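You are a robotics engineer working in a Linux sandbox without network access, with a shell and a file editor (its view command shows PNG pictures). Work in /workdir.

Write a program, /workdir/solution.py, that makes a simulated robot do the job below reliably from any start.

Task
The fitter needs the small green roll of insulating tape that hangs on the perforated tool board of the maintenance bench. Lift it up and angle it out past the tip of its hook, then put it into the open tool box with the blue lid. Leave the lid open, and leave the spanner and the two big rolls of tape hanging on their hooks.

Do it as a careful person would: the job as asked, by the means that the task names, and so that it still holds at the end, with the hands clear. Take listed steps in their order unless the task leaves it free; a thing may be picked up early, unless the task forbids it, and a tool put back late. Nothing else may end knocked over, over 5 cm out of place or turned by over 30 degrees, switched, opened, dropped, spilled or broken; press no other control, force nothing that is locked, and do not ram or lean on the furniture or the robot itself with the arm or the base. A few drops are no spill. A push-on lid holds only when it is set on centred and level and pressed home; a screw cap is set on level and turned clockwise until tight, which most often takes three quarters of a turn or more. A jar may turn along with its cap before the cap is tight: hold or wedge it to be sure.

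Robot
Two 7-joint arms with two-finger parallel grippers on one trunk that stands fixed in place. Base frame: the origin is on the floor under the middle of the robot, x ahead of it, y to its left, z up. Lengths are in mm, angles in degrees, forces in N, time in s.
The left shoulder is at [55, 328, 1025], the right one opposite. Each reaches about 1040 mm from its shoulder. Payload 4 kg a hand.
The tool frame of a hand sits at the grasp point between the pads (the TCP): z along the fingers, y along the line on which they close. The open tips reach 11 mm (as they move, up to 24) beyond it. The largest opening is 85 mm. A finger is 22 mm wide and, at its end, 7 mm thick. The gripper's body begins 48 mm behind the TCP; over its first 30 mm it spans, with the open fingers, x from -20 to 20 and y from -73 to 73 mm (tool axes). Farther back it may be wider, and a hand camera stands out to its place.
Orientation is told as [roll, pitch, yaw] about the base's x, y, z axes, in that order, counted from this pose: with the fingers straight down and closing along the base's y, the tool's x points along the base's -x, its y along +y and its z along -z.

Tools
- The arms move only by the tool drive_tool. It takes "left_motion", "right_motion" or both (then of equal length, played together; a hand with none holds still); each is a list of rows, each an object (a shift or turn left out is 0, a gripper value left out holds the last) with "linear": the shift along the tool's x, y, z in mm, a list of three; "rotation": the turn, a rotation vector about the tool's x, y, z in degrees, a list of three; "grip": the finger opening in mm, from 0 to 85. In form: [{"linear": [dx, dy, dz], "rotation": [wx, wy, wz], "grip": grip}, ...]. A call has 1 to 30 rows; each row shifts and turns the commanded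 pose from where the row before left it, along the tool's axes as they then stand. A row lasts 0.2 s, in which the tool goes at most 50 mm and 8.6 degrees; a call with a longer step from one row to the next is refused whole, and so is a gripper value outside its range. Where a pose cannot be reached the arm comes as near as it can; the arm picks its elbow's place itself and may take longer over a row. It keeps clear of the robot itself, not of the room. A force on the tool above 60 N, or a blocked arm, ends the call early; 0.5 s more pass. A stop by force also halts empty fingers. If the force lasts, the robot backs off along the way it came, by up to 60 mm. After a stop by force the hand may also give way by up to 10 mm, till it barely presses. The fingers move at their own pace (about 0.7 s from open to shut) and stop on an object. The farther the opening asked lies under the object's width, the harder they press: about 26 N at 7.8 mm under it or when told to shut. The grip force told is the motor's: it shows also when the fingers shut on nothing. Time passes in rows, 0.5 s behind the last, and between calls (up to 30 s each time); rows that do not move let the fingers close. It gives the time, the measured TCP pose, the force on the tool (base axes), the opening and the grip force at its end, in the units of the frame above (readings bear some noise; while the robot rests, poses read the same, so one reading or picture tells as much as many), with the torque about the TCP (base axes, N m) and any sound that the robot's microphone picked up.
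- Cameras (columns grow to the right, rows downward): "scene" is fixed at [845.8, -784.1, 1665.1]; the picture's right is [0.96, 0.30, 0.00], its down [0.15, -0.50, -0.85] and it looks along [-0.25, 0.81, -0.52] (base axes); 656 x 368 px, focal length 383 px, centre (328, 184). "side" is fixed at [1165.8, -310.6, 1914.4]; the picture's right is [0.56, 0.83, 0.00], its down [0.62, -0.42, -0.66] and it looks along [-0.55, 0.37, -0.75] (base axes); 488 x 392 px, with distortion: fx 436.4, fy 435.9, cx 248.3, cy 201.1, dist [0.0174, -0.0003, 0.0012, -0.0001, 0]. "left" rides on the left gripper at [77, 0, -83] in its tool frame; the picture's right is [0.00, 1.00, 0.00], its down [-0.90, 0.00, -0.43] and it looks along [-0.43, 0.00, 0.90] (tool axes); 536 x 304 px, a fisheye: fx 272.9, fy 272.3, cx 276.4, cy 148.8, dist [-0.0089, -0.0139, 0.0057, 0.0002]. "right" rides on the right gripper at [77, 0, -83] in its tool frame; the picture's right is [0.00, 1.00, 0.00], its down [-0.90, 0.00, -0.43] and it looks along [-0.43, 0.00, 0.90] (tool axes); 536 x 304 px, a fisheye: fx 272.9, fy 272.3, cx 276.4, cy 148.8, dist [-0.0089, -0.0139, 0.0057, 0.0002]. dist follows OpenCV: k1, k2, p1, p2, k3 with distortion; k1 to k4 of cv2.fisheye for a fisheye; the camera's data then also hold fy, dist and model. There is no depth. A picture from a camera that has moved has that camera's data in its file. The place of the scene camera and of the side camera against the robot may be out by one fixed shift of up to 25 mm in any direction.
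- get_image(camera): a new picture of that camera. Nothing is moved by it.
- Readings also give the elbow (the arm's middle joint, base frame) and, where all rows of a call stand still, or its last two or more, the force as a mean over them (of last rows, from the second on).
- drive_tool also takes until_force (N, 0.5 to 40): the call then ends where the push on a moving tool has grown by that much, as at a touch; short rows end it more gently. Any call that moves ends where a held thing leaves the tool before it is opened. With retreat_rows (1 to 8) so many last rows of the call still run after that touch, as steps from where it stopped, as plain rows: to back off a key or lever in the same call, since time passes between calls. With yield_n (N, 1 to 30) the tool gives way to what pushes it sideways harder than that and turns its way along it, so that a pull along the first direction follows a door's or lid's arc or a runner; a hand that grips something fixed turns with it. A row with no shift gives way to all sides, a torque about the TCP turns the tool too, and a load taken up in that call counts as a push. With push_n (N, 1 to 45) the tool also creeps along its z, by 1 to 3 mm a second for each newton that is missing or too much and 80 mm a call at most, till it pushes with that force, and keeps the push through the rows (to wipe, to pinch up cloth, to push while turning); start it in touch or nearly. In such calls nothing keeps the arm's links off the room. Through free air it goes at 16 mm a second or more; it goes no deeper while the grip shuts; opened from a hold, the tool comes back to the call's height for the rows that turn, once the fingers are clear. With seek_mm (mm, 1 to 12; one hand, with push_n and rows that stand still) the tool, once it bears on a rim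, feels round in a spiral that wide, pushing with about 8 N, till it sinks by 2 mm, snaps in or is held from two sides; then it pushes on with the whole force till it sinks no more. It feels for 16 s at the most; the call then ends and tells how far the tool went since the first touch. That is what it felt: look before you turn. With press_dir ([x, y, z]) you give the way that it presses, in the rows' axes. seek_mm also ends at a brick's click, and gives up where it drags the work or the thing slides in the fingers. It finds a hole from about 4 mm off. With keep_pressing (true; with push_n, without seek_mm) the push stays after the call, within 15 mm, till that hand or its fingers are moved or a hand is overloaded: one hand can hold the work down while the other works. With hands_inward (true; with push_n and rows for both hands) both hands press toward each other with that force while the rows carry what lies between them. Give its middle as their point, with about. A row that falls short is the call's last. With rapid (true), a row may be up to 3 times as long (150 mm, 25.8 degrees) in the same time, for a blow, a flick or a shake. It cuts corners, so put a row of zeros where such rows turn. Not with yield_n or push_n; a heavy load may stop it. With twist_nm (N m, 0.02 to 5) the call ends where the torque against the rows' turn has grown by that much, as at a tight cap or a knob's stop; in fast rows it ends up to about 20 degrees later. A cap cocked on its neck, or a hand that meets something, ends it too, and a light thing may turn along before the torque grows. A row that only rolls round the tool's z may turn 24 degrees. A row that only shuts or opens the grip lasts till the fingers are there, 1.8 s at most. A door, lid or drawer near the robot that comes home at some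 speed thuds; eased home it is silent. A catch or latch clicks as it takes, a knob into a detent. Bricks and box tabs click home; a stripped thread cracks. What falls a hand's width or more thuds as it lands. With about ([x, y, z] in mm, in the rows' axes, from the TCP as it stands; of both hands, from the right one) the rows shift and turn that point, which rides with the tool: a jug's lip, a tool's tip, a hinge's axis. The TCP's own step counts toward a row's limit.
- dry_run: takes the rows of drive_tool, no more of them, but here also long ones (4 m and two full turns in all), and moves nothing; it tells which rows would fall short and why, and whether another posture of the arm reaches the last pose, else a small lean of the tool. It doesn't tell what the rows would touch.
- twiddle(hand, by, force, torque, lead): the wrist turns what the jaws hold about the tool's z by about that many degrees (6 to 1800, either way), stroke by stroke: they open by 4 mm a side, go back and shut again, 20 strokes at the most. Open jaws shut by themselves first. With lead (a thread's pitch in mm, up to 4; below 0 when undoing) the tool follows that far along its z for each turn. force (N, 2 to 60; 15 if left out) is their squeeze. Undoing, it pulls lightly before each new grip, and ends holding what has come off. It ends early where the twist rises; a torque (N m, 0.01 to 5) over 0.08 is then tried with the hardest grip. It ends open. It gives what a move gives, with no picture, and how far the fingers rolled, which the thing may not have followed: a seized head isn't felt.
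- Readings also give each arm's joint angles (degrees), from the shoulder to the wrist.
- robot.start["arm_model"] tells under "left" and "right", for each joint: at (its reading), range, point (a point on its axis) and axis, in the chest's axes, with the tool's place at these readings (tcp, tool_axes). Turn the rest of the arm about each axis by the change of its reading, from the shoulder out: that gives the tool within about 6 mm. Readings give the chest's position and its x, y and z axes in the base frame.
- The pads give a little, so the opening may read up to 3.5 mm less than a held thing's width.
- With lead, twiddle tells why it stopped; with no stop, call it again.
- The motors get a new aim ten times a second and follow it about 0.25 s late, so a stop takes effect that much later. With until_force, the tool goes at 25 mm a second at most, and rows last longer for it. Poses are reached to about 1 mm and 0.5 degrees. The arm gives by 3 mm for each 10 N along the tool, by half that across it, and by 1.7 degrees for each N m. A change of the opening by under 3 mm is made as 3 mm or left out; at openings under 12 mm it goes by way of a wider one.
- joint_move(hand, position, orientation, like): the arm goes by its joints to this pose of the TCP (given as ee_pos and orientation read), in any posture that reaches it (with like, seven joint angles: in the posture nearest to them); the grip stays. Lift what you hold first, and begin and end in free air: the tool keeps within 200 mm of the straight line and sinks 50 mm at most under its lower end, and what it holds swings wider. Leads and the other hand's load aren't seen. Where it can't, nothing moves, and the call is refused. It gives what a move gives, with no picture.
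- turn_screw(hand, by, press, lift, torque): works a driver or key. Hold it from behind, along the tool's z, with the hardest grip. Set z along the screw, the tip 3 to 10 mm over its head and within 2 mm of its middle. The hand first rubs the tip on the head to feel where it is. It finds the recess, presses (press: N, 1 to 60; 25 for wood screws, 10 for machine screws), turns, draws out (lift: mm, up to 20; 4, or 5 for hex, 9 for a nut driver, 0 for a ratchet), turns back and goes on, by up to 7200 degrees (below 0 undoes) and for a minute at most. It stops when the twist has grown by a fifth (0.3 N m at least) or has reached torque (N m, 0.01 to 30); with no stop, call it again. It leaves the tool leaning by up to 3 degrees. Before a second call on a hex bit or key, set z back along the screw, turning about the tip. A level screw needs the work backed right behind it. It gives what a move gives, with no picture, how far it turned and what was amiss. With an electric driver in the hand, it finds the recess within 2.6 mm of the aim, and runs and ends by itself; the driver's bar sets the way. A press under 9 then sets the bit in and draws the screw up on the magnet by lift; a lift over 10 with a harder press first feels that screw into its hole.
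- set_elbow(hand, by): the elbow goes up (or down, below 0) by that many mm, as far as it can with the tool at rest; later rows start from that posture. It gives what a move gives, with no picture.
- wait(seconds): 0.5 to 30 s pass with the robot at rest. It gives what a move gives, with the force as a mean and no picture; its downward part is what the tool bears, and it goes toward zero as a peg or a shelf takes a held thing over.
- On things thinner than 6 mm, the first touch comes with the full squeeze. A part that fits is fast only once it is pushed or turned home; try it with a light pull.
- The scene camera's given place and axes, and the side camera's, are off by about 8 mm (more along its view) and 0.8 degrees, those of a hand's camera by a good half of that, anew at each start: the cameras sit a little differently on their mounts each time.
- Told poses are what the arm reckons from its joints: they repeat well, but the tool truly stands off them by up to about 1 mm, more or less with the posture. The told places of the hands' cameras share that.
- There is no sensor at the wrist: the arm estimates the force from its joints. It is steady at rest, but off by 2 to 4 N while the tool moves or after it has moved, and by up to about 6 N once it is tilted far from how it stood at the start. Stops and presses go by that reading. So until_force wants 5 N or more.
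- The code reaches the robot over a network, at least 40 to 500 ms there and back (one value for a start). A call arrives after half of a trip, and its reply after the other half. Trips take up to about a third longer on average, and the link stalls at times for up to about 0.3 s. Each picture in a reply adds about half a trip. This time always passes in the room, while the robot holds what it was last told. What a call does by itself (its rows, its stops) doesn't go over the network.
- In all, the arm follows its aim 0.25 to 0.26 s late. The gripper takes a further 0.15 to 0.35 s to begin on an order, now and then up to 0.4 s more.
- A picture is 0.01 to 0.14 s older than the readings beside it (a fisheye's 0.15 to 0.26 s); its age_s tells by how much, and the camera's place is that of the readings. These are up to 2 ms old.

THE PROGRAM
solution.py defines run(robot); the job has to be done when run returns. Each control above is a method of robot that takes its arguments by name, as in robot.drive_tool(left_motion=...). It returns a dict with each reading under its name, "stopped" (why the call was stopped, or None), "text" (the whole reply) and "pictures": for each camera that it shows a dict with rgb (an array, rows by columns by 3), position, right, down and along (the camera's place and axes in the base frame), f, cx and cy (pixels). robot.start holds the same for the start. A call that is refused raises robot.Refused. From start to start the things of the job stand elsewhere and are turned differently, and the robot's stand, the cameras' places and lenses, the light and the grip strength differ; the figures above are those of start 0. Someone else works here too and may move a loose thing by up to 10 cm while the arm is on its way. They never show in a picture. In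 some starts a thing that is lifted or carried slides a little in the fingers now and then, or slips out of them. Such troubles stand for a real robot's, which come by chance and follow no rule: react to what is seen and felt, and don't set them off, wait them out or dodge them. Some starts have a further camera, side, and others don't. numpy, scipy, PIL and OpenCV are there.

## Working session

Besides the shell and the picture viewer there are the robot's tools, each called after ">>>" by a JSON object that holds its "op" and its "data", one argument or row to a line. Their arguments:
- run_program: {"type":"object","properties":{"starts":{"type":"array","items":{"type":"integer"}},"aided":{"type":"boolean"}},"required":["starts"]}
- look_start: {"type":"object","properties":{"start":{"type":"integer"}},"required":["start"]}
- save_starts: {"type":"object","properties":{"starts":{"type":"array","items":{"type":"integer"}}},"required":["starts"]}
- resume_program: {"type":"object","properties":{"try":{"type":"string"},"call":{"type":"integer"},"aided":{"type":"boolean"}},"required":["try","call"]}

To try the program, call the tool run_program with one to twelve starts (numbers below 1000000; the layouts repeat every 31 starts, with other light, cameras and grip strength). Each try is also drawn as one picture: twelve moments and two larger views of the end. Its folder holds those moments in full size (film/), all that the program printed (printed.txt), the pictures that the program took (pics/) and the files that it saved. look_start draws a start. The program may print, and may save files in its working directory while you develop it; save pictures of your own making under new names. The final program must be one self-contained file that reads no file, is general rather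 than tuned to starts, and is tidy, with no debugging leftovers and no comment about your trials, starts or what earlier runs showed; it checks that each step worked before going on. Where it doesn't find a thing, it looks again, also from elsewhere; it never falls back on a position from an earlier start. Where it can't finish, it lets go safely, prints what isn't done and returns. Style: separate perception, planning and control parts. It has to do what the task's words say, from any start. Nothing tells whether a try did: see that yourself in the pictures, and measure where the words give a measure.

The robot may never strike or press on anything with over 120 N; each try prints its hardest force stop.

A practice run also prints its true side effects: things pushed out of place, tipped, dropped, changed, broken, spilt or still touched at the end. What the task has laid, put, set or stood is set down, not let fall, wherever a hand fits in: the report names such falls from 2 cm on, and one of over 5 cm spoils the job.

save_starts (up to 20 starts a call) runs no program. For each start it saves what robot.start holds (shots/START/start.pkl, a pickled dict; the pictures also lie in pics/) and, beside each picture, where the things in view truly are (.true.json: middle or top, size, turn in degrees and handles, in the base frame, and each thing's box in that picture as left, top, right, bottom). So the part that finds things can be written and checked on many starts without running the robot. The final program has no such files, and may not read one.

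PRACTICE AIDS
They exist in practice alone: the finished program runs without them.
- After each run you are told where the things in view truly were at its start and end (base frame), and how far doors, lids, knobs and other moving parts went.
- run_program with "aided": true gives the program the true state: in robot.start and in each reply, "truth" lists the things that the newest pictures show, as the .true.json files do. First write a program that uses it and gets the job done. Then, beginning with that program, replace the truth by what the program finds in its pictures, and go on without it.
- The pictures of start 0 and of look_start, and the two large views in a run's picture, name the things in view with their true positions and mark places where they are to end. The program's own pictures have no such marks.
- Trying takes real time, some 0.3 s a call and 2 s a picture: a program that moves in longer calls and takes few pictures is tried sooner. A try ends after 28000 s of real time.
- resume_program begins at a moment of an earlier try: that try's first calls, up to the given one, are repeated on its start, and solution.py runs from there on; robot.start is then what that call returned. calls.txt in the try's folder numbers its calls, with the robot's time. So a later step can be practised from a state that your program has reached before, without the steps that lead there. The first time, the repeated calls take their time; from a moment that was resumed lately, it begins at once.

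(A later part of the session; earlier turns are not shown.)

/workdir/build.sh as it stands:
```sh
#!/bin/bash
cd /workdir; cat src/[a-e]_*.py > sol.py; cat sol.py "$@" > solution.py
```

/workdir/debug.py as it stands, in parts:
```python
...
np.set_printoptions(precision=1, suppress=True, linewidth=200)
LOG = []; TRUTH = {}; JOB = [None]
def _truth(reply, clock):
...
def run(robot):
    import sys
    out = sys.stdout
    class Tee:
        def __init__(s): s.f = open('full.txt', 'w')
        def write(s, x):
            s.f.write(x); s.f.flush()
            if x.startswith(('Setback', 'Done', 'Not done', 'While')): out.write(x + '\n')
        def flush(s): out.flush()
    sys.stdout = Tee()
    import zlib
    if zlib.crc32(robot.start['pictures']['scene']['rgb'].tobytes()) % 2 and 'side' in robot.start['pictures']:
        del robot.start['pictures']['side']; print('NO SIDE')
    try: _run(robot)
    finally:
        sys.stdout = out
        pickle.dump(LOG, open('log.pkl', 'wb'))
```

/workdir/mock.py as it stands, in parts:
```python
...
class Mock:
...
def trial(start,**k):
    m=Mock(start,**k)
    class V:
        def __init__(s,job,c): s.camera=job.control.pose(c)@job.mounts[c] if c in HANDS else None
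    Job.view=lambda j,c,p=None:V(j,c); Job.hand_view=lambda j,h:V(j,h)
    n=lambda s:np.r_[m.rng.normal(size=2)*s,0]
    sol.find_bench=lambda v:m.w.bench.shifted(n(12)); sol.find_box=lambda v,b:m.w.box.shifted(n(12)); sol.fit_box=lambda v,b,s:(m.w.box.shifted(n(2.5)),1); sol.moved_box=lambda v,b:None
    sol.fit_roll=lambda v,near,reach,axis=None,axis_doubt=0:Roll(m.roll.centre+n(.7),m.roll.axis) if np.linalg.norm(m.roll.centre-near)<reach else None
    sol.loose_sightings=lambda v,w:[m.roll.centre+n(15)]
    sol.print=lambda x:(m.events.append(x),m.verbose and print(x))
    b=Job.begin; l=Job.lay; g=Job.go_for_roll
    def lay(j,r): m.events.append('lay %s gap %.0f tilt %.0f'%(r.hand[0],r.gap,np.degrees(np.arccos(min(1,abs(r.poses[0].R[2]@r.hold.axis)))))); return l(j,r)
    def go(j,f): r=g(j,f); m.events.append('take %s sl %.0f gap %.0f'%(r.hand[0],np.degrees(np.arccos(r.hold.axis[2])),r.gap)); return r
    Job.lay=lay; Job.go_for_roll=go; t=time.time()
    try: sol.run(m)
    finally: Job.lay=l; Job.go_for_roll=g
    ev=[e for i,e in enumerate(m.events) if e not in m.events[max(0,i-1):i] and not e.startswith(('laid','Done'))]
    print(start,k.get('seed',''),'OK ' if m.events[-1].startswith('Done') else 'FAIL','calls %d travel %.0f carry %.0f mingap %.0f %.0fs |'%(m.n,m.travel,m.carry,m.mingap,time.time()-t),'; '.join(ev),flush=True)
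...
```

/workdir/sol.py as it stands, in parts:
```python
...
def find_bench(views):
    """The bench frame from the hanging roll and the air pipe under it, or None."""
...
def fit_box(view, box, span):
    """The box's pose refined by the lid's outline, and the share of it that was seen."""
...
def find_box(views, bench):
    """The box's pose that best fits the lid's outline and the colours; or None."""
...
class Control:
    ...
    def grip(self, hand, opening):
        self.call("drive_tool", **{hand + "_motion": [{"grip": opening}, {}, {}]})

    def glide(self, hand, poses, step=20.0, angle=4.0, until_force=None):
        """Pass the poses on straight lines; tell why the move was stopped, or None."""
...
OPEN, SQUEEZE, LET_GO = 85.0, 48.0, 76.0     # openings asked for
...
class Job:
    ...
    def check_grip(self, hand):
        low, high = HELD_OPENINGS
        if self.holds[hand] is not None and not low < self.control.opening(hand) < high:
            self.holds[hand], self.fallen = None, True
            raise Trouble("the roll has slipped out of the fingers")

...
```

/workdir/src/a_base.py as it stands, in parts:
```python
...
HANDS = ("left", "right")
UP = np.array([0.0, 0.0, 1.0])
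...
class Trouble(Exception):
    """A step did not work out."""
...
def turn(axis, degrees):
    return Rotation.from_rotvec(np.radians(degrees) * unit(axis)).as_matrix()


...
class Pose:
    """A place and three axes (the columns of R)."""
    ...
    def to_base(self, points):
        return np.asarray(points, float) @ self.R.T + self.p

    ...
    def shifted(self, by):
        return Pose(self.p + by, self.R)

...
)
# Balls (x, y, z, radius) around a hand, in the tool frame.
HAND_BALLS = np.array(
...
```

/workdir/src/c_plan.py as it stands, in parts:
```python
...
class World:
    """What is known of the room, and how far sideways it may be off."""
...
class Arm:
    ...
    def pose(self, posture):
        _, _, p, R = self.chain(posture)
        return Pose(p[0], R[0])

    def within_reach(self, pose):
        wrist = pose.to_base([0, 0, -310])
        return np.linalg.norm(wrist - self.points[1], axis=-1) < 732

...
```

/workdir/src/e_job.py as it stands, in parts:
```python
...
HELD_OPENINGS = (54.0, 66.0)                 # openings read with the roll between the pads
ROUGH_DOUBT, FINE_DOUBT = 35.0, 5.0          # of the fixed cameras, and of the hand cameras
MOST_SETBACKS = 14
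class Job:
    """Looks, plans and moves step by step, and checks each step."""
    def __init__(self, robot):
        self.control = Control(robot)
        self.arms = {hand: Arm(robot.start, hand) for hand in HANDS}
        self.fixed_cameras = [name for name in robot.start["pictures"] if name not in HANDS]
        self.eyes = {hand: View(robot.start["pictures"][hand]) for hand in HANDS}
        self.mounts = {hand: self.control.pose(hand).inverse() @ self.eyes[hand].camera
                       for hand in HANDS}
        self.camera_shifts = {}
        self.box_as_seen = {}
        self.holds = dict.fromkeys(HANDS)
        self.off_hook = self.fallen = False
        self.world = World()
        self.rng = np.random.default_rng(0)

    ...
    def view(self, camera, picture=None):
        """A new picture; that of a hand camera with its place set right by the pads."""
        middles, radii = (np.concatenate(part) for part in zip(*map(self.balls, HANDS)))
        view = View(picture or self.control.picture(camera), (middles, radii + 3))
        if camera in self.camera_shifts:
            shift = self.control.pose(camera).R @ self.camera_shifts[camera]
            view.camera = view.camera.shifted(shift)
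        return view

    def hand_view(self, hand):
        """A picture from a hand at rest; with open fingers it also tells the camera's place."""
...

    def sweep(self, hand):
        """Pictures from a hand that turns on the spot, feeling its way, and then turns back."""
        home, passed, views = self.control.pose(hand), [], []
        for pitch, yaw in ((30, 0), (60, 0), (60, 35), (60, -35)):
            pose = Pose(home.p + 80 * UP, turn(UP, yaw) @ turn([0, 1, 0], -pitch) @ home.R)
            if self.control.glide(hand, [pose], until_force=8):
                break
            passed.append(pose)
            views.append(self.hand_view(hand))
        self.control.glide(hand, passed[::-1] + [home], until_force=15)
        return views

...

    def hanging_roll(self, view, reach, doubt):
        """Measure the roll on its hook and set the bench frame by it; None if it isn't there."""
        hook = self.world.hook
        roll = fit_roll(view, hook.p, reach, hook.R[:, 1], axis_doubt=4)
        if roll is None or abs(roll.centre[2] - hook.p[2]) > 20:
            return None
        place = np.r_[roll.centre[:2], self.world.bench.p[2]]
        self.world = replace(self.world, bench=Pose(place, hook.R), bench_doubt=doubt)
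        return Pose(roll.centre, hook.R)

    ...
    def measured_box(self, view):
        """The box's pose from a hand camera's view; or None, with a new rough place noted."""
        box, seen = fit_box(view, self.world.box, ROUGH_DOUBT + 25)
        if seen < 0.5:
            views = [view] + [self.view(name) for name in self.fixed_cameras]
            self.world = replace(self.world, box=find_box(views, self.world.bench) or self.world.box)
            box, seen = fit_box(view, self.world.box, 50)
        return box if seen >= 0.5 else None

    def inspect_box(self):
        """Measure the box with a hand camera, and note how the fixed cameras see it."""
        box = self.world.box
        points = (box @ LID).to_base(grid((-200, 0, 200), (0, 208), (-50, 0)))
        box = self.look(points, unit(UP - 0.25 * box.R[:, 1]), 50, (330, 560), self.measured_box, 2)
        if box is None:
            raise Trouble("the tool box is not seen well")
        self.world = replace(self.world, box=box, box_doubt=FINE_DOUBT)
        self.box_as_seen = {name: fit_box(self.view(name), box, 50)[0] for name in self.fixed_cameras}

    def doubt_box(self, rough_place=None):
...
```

View /workdir/view/a.png

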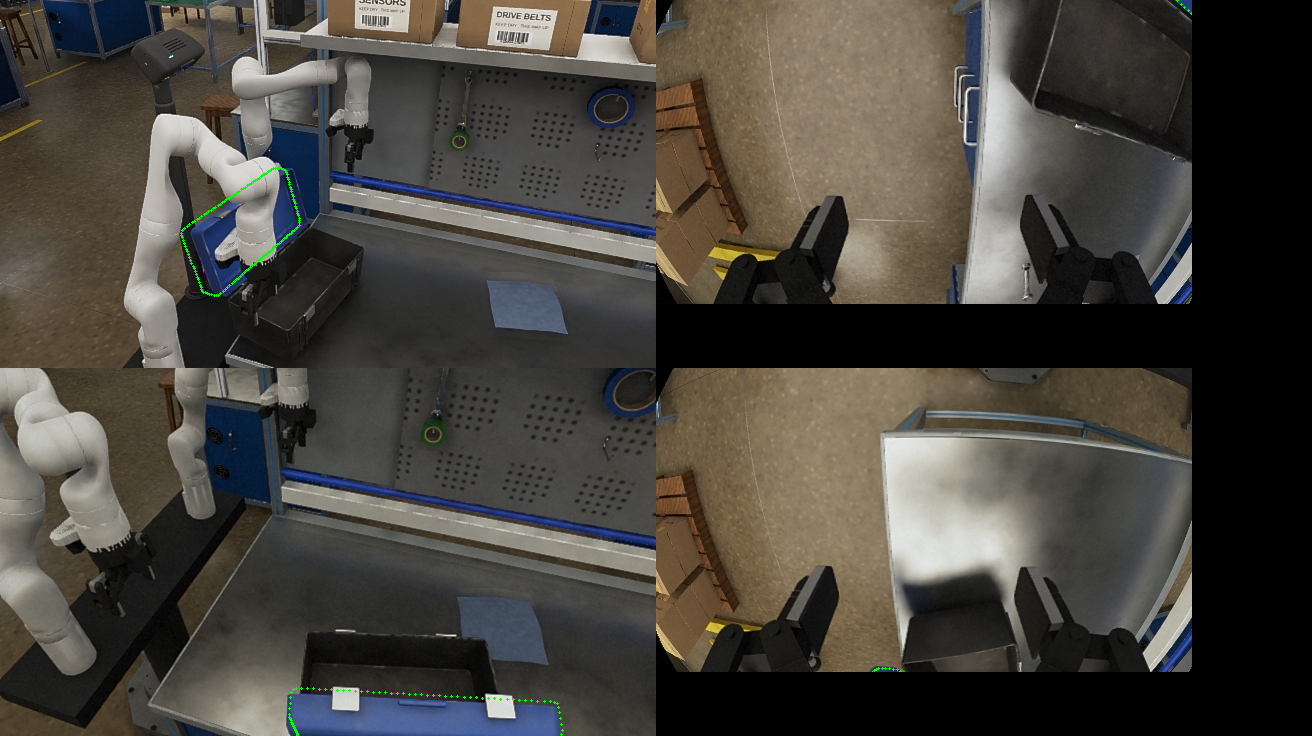

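```bash
cd /workdir; export OMP_NUM_THREADS=1; python3 - <<'E'
p='src/e_job.py'; s=open(p).read()
a=s.index('    def sweep(self, hand):'); b=s.index('    def hanging_roll(self')
s=s[:a]+'''    def vantages(self):
        """Sets of views: those at the start, and then those with the arm on the fixed cameras'
        side lifting its hand and turning aside step by step, feeling its way."""
        pictures = self.control.robot.start["pictures"]
        yield [self.view(name, picture) for name, picture in pictures.items()]
        outlook = np.mean([pictures[name]["position"] for name in self.fixed_cameras], 0)
        hand = min(HANDS, key=lambda h: np.linalg.norm(self.control.pose(h).p - outlook))
        home, shoulder = self.control.pose(hand), self.arms[hand].points[1]
        wrist, outward = home.to_base(WRIST) + 40 * UP - shoulder, np.sign(shoulder[1])
        for pitch, yaw in ((0, 0), (35, 0), (35, 25), (55, 0), (55, -20)):
            aside = turn(UP, outward * yaw)
            R = aside @ turn([0, 1, 0], -pitch) @ home.R
            if self.control.glide(hand, [Pose(shoulder + aside @ wrist - R @ WRIST, R)], until_force=10):
                return
            if pitch:
                yield [self.hand_view(hand)] + [self.view(name) for name in self.fixed_cameras]

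    def survey(self):
        """Find the bench and the box roughly, without going near them."""
        bench = None
        for views in self.vantages():
            bench = bench or find_bench(views)
            box = bench and find_box(views, bench)
            if box:
                self.world = World(bench, box, ROUGH_DOUBT, ROUGH_DOUBT)
                return
        raise Trouble("the roll or the tool box was not found")

'''+s[b:]
s=s.replace("ROUGH_DOUBT, FINE_DOUBT = 35.0, 5.0 ","ROUGH_DOUBT, FINE_DOUBT = 45.0, 5.0 ")
s=s.replace("fit_box(view, self.world.box, ROUGH_DOUBT + 25)","fit_box(view, self.world.box, ROUGH_DOUBT + 15)")
s=s.replace('''        self.camera_shifts = {}
        self.box_as_seen = {}
''','''        self.camera_shifts, self.last_views, self.box_as_seen = {}, {}, {}
''')
s=s.replace('''            view.camera = view.camera.shifted(shift)
        return view''','''            view.camera = view.camera.shifted(shift)
        self.last_views[camera] = view
        return view''')
s=s.replace('''        """Measure the box with a hand camera, and note how the fixed cameras see it."""
        box = self.world.box
''','''        """Measure the box with a hand camera, and note how the fixed cameras see it: now or,
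        where the arm hides it, just before."""
        box, earlier = self.world.box, dict(self.last_views)
''')
s=s.replace('''        self.box_as_seen = {name: fit_box(self.view(name), box, 50)[0] for name in self.fixed_cameras}
''','''        for name in self.fixed_cameras:
            fits = [fit_box(view, box, 50) for view in (self.view(name), earlier[name])]
            self.box_as_seen[name] = max(fits, key=lambda fit: min(fit[1], 0.4))[0]
''')
open(p,'w').write(s)
p='src/a_base.py'; s=open(p).read()
s=s.replace("# Balls (x, y, z, radius) around a hand","WRIST = np.array([0.0, 0.0, -310.0])   # in the tool frame\n# Balls (x, y, z, radius) around a hand")
open(p,'w').write(s)
p='src/c_plan.py'; s=open(p).read()
s=s.replace('''        wrist = pose.to_base([0, 0, -310])
        return np.linalg.norm(wrist - self.points[1], axis=-1) < 732''','''        return np.linalg.norm(pose.to_base(WRIST) - self.points[1], axis=-1) < 732''')
open(p,'w').write(s)
p='mock.py'; s=open(p).read()
s=s.replace("    Job.view=lambda j,c,p=None:V(j,c);","    Job.view=lambda j,c,p=None:j.last_views.__setitem__(c,V(j,c)) or V(j,c);")
open(p,'w').write(s)
p='debug.py'; s=open(p).read()
s=s.replace("if zlib.crc32(robot.start['pictures']['scene']['rgb'].tobytes()) % 2 and","if (ALWAYS_NO_SIDE or zlib.crc32(robot.start['pictures']['scene']['rgb'].tobytes()) % 2) and")
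s=s.replace("LOG = []; TRUTH","ALWAYS_NO_SIDE = False\nLOG = []; TRUTH")
open(p,'w').write(s)
E
echo "ALWAYS_NO_SIDE = True" > noside.py; ./build.sh debug.py noside.py
(timeout 560 python3 mock.py '' $(seq 0 2 30) > m0.txt 2>&1 &) ; timeout 560 python3 mock.py '' $(seq 1 2 30) > m1.txt 2>&1; sleep 20; sort -n m0.txt m1.txt | cut -c1-170
```

```text
0  OK  calls 29 travel 412 carry 994 mingap 19 7s | take l sl 65 gap 16; lay l gap 17 tilt 16
1  OK  calls 24 travel 320 carry 851 mingap 24 8s | take l sl 55 gap 39; lay l gap 22 tilt 24
2  OK  calls 26 travel 295 carry 1020 mingap 19 7s | take r sl 50 gap 42; lay r gap 18 tilt 16
3  OK  calls 26 travel 376 carry 839 mingap 21 8s | take l sl 50 gap 46; lay l gap 20 tilt 16
4  OK  calls 53 travel 895 carry 2103 mingap 23 15s | take l sl 60 gap 24; lay l gap 44 tilt 12; take r sl 12 gap 37; lay r gap 16 tilt 16
5  OK  calls 26 travel 324 carry 704 mingap 20 7s | take l sl 50 gap 50; lay l gap 22 tilt 24
6  OK  calls 22 travel 320 carry 971 mingap 22 8s | take r sl 45 gap 46; lay r gap 21 tilt 16
7  OK  calls 20 travel 318 carry 887 mingap 20 8s | take r sl 40 gap 58; lay r gap 19 tilt 12
8  OK  calls 29 travel 398 carry 631 mingap 16 5s | take r sl 40 gap 42; lay r gap 15 tilt 0
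9  OK  calls 24 travel 529 carry 796 mingap 26 5s | take l sl 35 gap 50; lay l gap 20 tilt 10
10  OK  calls 25 travel 479 carry 1025 mingap 25 8s | take r sl 45 gap 38; lay r gap 22 tilt 16
11  OK  calls 24 travel 308 carry 724 mingap 23 7s | take l sl 55 gap 39; lay l gap 21 tilt 29
12  OK  calls 33 travel 660 carry 879 mingap 18 11s | take r sl 60 gap 26; lay r gap 22 tilt 36
13  OK  calls 30 travel 639 carry 944 mingap 22 8s | take r sl 55 gap 31; lay r gap 22 tilt 31
14  OK  calls 21 travel 295 carry 868 mingap 27 6s | take r sl 40 gap 48; lay r gap 19 tilt 10
15  OK  calls 26 travel 330 carry 800 mingap 26 7s | take r sl 40 gap 58; lay r gap 23 tilt 16
16  OK  calls 22 travel 340 carry 803 mingap 22 8s | take r sl 35 gap 60; lay r gap 20 tilt 10
17  OK  calls 27 travel 425 carry 915 mingap 24 13s | take l sl 45 gap 28; lay l gap 22 tilt 16
18  OK  calls 25 travel 352 carry 790 mingap 21 6s | take l sl 50 gap 50; lay l gap 21 tilt 16
19  OK  calls 21 travel 315 carry 776 mingap 18 5s | take r sl 45 gap 55; lay r gap 15 tilt 16
20  OK  calls 24 travel 342 carry 1161 mingap 25 6s | take r sl 45 gap 36; lay r gap 22 tilt 16
21  OK  calls 29 travel 479 carry 748 mingap 22 9s | take r sl 40 gap 39; lay r gap 14 tilt 16
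22  OK  calls 23 travel 291 carry 831 mingap 8 4s | take r sl 40 gap 58; lay r gap 7 tilt 0
23  OK  calls 21 travel 443 carry 770 mingap 22 8s | take r sl 45 gap 55; lay r gap 17 tilt 12
24  OK  calls 28 travel 390 carry 928 mingap 24 14s | take l sl 45 gap 45; lay l gap 22 tilt 23
25  OK  calls 21 travel 344 carry 805 mingap 21 8s | take r sl 45 gap 39; lay r gap 18 tilt 12
26  OK  calls 19 travel 263 carry 802 mingap 22 4s | take r sl 40 gap 58; lay r gap 18 tilt 10
27  OK  calls 23 travel 357 carry 705 mingap 24 7s | take r sl 35 gap 60; lay r gap 21 tilt 10
28  OK  calls 25 travel 314 carry 880 mingap 19 8s | take l sl 40 gap 44; lay l gap 18 tilt 10
29  OK  calls 24 travel 302 carry 675 mingap 18 7s | take r sl 45 gap 35; lay r gap 18 tilt 23
30  OK  calls 19 travel 270 carry 824 mingap 25 4s | take r sl 35 gap 60; lay r gap 21 tilt 10
```

```bash
cd /workdir; cat > droptest.py <<'E'
ALWAYS_NO_SIDE = True
_lay = Job.lay; _dropped = []
def lay(self, route):
    if not _dropped:
        _dropped.append(1); self.control.grip(route.hand, OPEN); self.control.grip(route.hand, SQUEEZE); self.check_grip(route.hand)
    return _lay(self, route)
Job.lay = lay
E
./build.sh debug.py droptest.py
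```

```text
(no output)
```

>>> {"op": "run_program", "data": {
  "starts": [17,61,47],
  "aided": true
}}

```text
start 17: the program ran to its end; ended at 173 s after 89 calls; force stops 0; side effects: none; picture: runs/014_start17/film.png
truly, at the start (base frame, mm): insulating tape middle [682.0, 420.0, 1220.0], turned 170.0 degrees; tool box middle [322.0, -13.0, 881.0], turned 77.0 degrees; spanner middle [681.0, 440.0, 1330.0], turned -104.0 degrees; tool box lid middle [152.0, 25.0, 1037.0], turned to 105.0 degrees (shut 0.0, open 105.0)
truly, at the end (base frame, mm): insulating tape middle [310.0, 27.0, 833.0], turned -25.0 degrees; tool box middle [322.0, -13.0, 882.0], turned 77.0 degrees; tool box lid middle [152.0, 25.0, 1037.0], turned to 105.0 degrees (shut 0.0, open 105.0); maintenance bench upper drawer middle [470.0, -38.0, 680.0], slid to 0.0 (shut 0.0, open 416.0); spanner middle [681.0, 440.0, 1330.0], turned -104.0 degrees
truly, parts that move: tool box lid turns from 0 (shut) to 105 (open) degrees: 105 at the start, 105 to 105 on the way, 105 at the end; maintenance bench upper drawer slides from 0 (shut) to 416 (open) mm: 0 at the start, 0 to 0 on the way, 0 at the end; maintenance bench second drawer slides from 0 (shut) to 416 (open) mm: -0 at the start, -0 to -0 on the way, -0 at the end
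Setback: the roll has slipped out of the fingers.
Done: the roll lies in the tool box.

start 61: the program ran to its end; ended at 120 s after 68 calls; force stops 0; side effects: none; picture: runs/014_start61/film.png
truly, at the start (base frame, mm): insulating tape middle [782.0, 220.0, 1220.0], turned 170.0 degrees; tool box middle [823.0, -311.0, 881.0], turned -164.0 degrees; spanner middle [781.0, 240.0, 1330.0], turned -104.0 degrees
truly, at the end (base frame, mm): insulating tape middle [795.0, -271.0, 833.0], turned 89.0 degrees; tool box middle [823.0, -311.0, 882.0], turned -164.0 degrees; tool box lid middle [871.0, -479.0, 1037.0], turned to 105.0 degrees (shut 0.0, open 105.0); maintenance bench upper drawer middle [570.0, -238.0, 680.0], slid to 0.0 (shut 0.0, open 416.0); spanner middle [781.0, 240.0, 1330.0], turned -104.0 degrees; workshop cloth middle [1051.0, 3.0, 820.0], its own corners [[975.0, -119.0, 821.0], [1168.0, -77.0, 821.0], [1126.0, 118.0, 821.0], [933.0, 76.0, 821.0]], 100% lying open
truly, parts that move: tool box lid turns from 0 (shut) to 105 (open) degrees: 105 at the start, 105 to 105 on the way, 105 at the end; maintenance bench upper drawer slides from 0 (shut) to 416 (open) mm: 0 at the start, 0 to 0 on the way, 0 at the end; maintenance bench second drawer slides from 0 (shut) to 416 (open) mm: -0 at the start, -0 to -0 on the way, -0 at the end
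Setback: the roll has slipped out of the fingers.
Setback: the fingers did not get hold of the roll: wrong width.
Done: the roll lies in the tool box.

start 47: the program ran to its end; ended at 94 s after 59 calls; force stops 0; side effects: none; picture: runs/014_start47/film.png
truly, at the start (base frame, mm): insulating tape middle [782.0, 220.0, 1220.0], turned 170.0 degrees; tool box middle [625.0, -218.0, 881.0], turned 154.0 degrees; tool box lid middle [548.0, -375.0, 1037.0], turned to 105.0 degrees (shut 0.0, open 105.0); spanner middle [781.0, 240.0, 1330.0], turned -104.0 degrees
truly, at the end (base frame, mm): insulating tape middle [633.0, -199.0, 833.0], turned 50.0 degrees; tool box middle [625.0, -218.0, 882.0], turned 154.0 degrees; tool box lid middle [548.0, -375.0, 1037.0], turned to 105.0 degrees (shut 0.0, open 105.0); maintenance bench upper drawer middle [570.0, -238.0, 680.0], slid to 0.0 (shut 0.0, open 416.0); spanner middle [781.0, 240.0, 1330.0], turned -104.0 degrees
truly, parts that move: tool box lid turns from 0 (shut) to 105 (open) degrees: 105 at the start, 105 to 105 on the way, 105 at the end; maintenance bench upper drawer slides from 0 (shut) to 416 (open) mm: 0 at the start, 0 to 0 on the way, 0 at the end; maintenance bench second drawer slides from 0 (shut) to 416 (open) mm: -0 at the start, -0 to -0 on the way, -0 at the end; maintenance bench third drawer slides from 0 (shut) to 416 (open) mm: 0 at the start, 0 to 0 on the way, 0 at the end
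Setback: the roll has slipped out of the fingers.
Setback: the fingers did not get hold of the roll: wrong width.
Done: the roll lies in the tool box.
```

```bash
cd /workdir; ls runs | tail -12; head -8 runs/014_start17/full.txt | cut -c1-150; head -8 runs/014_start61/full.txt | cut -c1-150; for s in 61 47; do echo == $s; sed -n '/^Setback/,$p' runs/014_start$s/full.txt | cut -c1-150; done; echo == 17; sed -n '/^Setback/,$p' runs/014_start17/full.txt | grep -v joint | cut -c1-150
```

```text
010_start37
010_start38
010_start42
010_start45
010_start46
010_start47
010_start49
010_start50
010_start51
014_start17
014_start47
014_start61
NO SIDE
   5.1 drive r [ 373.1 -335.4 1168.9] q [-111.  -21.  -76.   82.  -21.  102. -149.] F [ 0.6 -0.5 -2. ] o 85.3    
   13.3 drive r [ 552.2 -335.1 1224.8] q [-111.  -20.  -77.   82.  -39.   72. -148.] F [ 2.4 -1.  -2. ] o 85.3    
survey box err [-19.9 -48.2] -12.6
   20.2 joint l [ 387.3  356.  1142.5] q [ -99.  -20.  -88.   89.    3.   86. -127.] F [ 1.1  0.1 -2. ] o 85.3  dq 3.2 gap 22  
   21.9 joint l [ 437.   361.7 1199.5] q [ -93.  -24.  -92.   87.   20.   79. -116.] F [-0.3 -0.6 -1.1] o 85.3  dq 4.5 gap 24  
   26.3 joint l [ 504.8  293.6 1303. ] q [ -81.   -3. -120.   97.   71.   77.  -46.] F [-1.9  1.3  1.3] o 85.3  dq 7.0 gap 61  
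   27.7 joint l [ 502.7  274.6 1309.1] q [ -76.    3. -123.  100.   77.   78.  -35.] F [-2.1  0.6 -1.1] o 85.3  dq 9.2 gap 60  
NO SIDE
   4.1 drive r [ 373.5 -336.  1169. ] q [ -69.   24. -102.   82.   24.  102.  151.] F [ 0.3  1.  -1.6] o 85.1    
   12.3 drive r [ 551.5 -334.3 1225.5] q [ -68.   24. -101.   82.   41.   72.  150.] F [ 2.7  1.1 -0.9] o 85.1    
survey box err [0.4 0.2] -0.6
   19.9 joint r [ 571.1 -215.  1223.7] q [-62.  24. -96.  85.  28.  56. 100.] F [ 3.3  0.9 -0.5] o 85.1  dq 0.2 gap 128  
   23.3 joint r [ 577.1 -114.2 1242.1] q [-55.  23. -91.  88.  14.  40.  50.] F [ 2.9 -0.8 -0.5] o 85.1  dq 1.4 gap 135  
   26.6 joint r [ 583.9  -44.4 1272.7] q [-48.  23. -86.  91.   1.  24.   0.] F [ 5.3 -0.6 -1.2] o 85.1  dq 2.6 gap 139  
   30.0 joint r [ 599.3   -5.9 1300.9] q [-42.  24. -82.  95. -11.   8. -50.] F [ 6.3  0.8 -1.4] o 85.1  dq 2.2 gap 137  
== 61
Setback: the roll has slipped out of the fingers.
box_has_moved False
   81.3 joint r [ 779.2 -280.6 1044.1] q [-15.  53. -62.  49.  57.  76.  10.] F [ 3.3  1.1 -0.3] o 48.0  dq 3.1 gap 72  
   82.5 joint r [ 780.7 -291.3 1041.6] q [-14.  52. -61.  50.  59.  76.  16.] F [1.8 1.1 0.2] o 48.0  dq 2.9 gap 67  
inspect_loose_roll Roll(centre=array([ 867. , -318.5,  830.1]), axis=array([ 0.1, -0.1, -1. ]))
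find_loose_roll Roll(centre=array([ 867. , -318.5,  830.1]), axis=array([ 0.1, -0.1, -1. ]))
box_has_moved False
   87.5 joint r [ 791.5 -295.  1050.7] q [-12.  51. -56.  47.  57.  75.   9.] F [2.3 0.1 0.3] o 48.0  dq 3.5 gap 78  
   90.3 joint r [ 820.6 -304.3 1009.2] q [ -8.  57. -52.  38.  57.  76. -29.] F [2.  0.3 0.5] o 48.0  dq 0.6 gap 55  
   91.6 joint r [ 825.4 -306.2  993.4] q [ -7.  58. -47.  38.  53.  75. -38.] F [0.7 0.9 0.2] o 48.0  dq 3.1 gap 50  
   93.4 drive r [ 825.4 -305.9  993.6] q [ -7.  58. -47.  38.  53.  75. -38.] F [0.8 0.7 0.4] o 84.8  gap 50  
box_has_moved False
   97.5 drive r [ 846.3 -309.4  915.4] q [ -7.  64. -44.  40.  54.  67. -40.] F [1.7 1.4 0.5] o 84.8  gap 20  
seize right gap 18 merit 112 slant 24 z [ 3.9 -1.2 -9.1] qend [ -7.  59. -50.  37.  56.  76. -39.]
   102.5 drive r [ 861.9 -316.4  850.1] q [ -7.  70. -44.  38.  57.  63. -41.] F [ 2.4  0.2 -0.6] o 84.8  gap 12  
   104.4 drive r [ 861.8 -316.2  850. ] q [ -7.  70. -44.  38.  57.  63. -41.] F [ 2.5  0.1 -0.4] o 48.0  gap 13  
   106.2 drive r [ 861.8 -316.2  850. ] q [ -7.  70. -44.  38.  57.  63. -41.] F [ 2.4  0.2 -0.5] o 84.8  gap 13  
   109.9 drive r [ 822.6 -303.6  993. ] q [ -7.  58. -47.  38.  53.  75. -38.] F [ 2.5  0.9 -0.9] o 84.8  gap 47  
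Setback: the fingers did not get hold of the roll: wrong width.
box_has_moved False
   114.6 joint r [ 786.7 -255.5 1039.4] q [ -4.  51. -43.  43.  47.  76. -84.] F [1.2 0.8 0.1] o 84.8  dq 0.5 gap 73  
   116.1 joint r [ 767.7 -244.4 1037.1] q [ -2.  49. -39.  45.  43.  76. -96.] F [ 1.3  1.  -0.6] o 84.8  dq 3.2 gap 63  
   117.8 joint r [ 735.2 -230.6 1029.7] q [   0.   47.  -36.   49.   39.   78. -114.] F [2.1 0.5 0.1] o 84.8  dq 3.9 gap 56  
inspect_loose_roll Roll(centre=array([ 796.3, -271.4,  832.6]), axis=array([ 0.1,  0. , -1. ]))
find_loose_roll Roll(centre=array([ 796.3, -271.4,  832.6]), axis=array([ 0.1,  0. , -1. ]))
box_has_moved False
Done: the roll lies in the tool box.
== 47
Setback: the roll has slipped out of the fingers.
box_has_moved False
   61.6 joint r [ 663.  -207.8 1013.7] q [ 45.  55.  75.  52. -38.  91. -61.] F [ 1.3 -0.7 -0.4] o 48.0  dq 2.9 gap 60  
inspect_loose_roll Roll(centre=array([ 684.6, -258.3,  836.8]), axis=array([-0., -0., -1.]))
find_loose_roll Roll(centre=array([ 684.6, -258.3,  836.8]), axis=array([-0., -0., -1.]))
box_has_moved False
   69.2 joint r [ 668.2 -223.7 1015.4] q [ 42.  54.  72.  54. -39.  90. -54.] F [-1.3  0.4  0. ] o 48.0  dq 0.4 gap 66  
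   70.4 joint r [ 672.9 -240.9  996.4] q [ 39.  53.  69.  56. -40.  87. -44.] F [ 0.  -0.2  1.2] o 48.0  dq 0.6 gap 57  
   72.2 drive r [ 672.8 -240.1  996.9] q [ 39.  53.  69.  56. -40.  87. -44.] F [ 0.  -0.3  0.3] o 85.2  gap 57  
box_has_moved False
   76.0 drive r [ 678.6 -248.3  917.1] q [ 39.  58.  67.  64. -43.  77. -42.] F [-1.4  2.1  0.9] o 85.2  gap 29  
seize right gap 17 merit 122 slant 12 z [ 1.1 -1.7 -9.8] qend [ 39.  53.  69.  56. -40.  87. -44.]
   80.8 drive r [ 684.2 -256.1  848.2] q [ 39.  62.  64.  69. -46.  70. -39.] F [-0.4 -0.5  1.5] o 85.2  gap 11  
   82.6 drive r [ 684.2 -256.2  848.2] q [ 39.  62.  64.  69. -46.  70. -39.] F [-0.4 -0.6  1.4] o 48.0  gap 11  
   84.4 drive r [ 684.2 -256.2  848.2] q [ 39.  62.  64.  69. -46.  70. -39.] F [-0.4 -0.6  1.4] o 85.2  gap 11  
   88.2 drive r [ 671.6 -239.4  997.8] q [ 39.  52.  68.  56. -39.  87. -45.] F [-0.3  0.1  1.5] o 85.2  gap 58  
Setback: the fingers did not get hold of the roll: wrong width.
box_has_moved False
   90.3 joint r [ 673.4 -224.5 1010.6] q [ 39.  51.  65.  55. -37.  86. -44.] F [0.  0.5 0.5] o 85.2  dq 1.7 gap 59  
   91.8 joint r [ 638.1 -165.7 1063.9] q [ 38.  44.  58.  50. -38.  95. -31.] F [1.4 0.  1.8] o 85.2  dq 3.2 gap 106  
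inspect_loose_roll Roll(centre=array([ 636.1, -198.2,  836.2]), axis=array([-0.1,  0. , -1. ]))
find_loose_roll Roll(centre=array([ 636.1, -198.2,  836.2]), axis=array([-0.1,  0. , -1. ]))
box_has_moved False
Done: the roll lies in the tool box.
== 17
Setback: the roll has slipped out of the fingers.
box_has_moved False
inspect_loose_roll Roll(centre=array([320.2, -10.2, 834.4]), axis=array([ 0. , -0.1, -1. ]))
find_loose_roll Roll(centre=array([320.2, -10.2, 834.4]), axis=array([ 0. , -0.1, -1. ]))
box_has_moved False
box_has_moved False
   135.2 drive r [320.6 -18.2 917.6] q [ -3.  36. -68. 109.  31.  51.  37.] F [ 0.6  0.3 -1.8] o 85.3  gap 31  
seize right gap 20 merit 120 slant 12 z [-0.8  1.9 -9.8] qend [-11.  32. -76. 101.  24.  65.  43.]
   140.4 drive r [318.8  -8.5 847.8] q [  5.  42. -58. 113.  38.  41.  32.] F [-0.2 -1.2  0.2] o 85.3  gap 10  
   142.3 drive r [319.1  -8.5 847.6] q [  5.  42. -58. 113.  38.  41.  32.] F [ 0.2 -1.2 -0.8] o 61.5  gap 9  
   145.6 drive r [326.5 -28.2 996.8] q [-10.  32. -76. 101.  23.  64.  44.] F [ 1.4 -1.4 -2.3] o 61.5  gap 57  
box_has_moved False
inspect_hold c [-1.6  0.2 12.5] ax [-2.1  0.1  9.8] true [-1.7  0.1 13.5]
box_has_moved False
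lay right gap 19 merit 28 slant 12 z [-2.2  3.5 -9.1] qend [ -2.  49. -64. 111.  33.  38.  47.]
inspect_hold c [-1.5  0.3 12.7] ax [-2.1  0.1  9.8] true [-1.7  0.2 13.4]
   159.7 drive r [312.2  24.9 862.7] q [ -2.  48. -64. 111.  31.  39.  48.] F [ 1.5 -0.1  0. ] o 61.5  gap -1  
   163.1 drive r [311.8  24.4 852.2] q [ -2.  49. -63. 111.  32.  37.  47.] F [ 3.  -3.1 -0.4] o 61.5  gap -12 stopped in row 13 (right hand): the for
   164.7 drive r [312.1  23.6 852. ] q [ -2.  49. -63. 111.  32.  38.  47.] F [ 2.6 -1.8  0.2] o 76.8  gap -12  
   166.4 drive r [312.1  23.3 877.8] q [ -3.  47. -66. 110.  30.  41.  48.] F [ 2.3 -1.  -2.9] o 76.8  gap 21  
   169.0 drive r [ 311.8   23.5 1023.2] q [-10.  37. -79.  96.  18.  63.  52.] F [ 0.9  0.6 -3. ] o 76.8  gap 48  
   170.7 drive r [ 311.    23.  1022.6] q [-10.  37. -79.  96.  18.  63.  52.] F [ 0.6 -0.5 -4.1] o 85.3  gap 47  
lay true [310.0, 27.0, 833.0] tilt 180
box_has_moved False
Done: the roll lies in the tool box.
```

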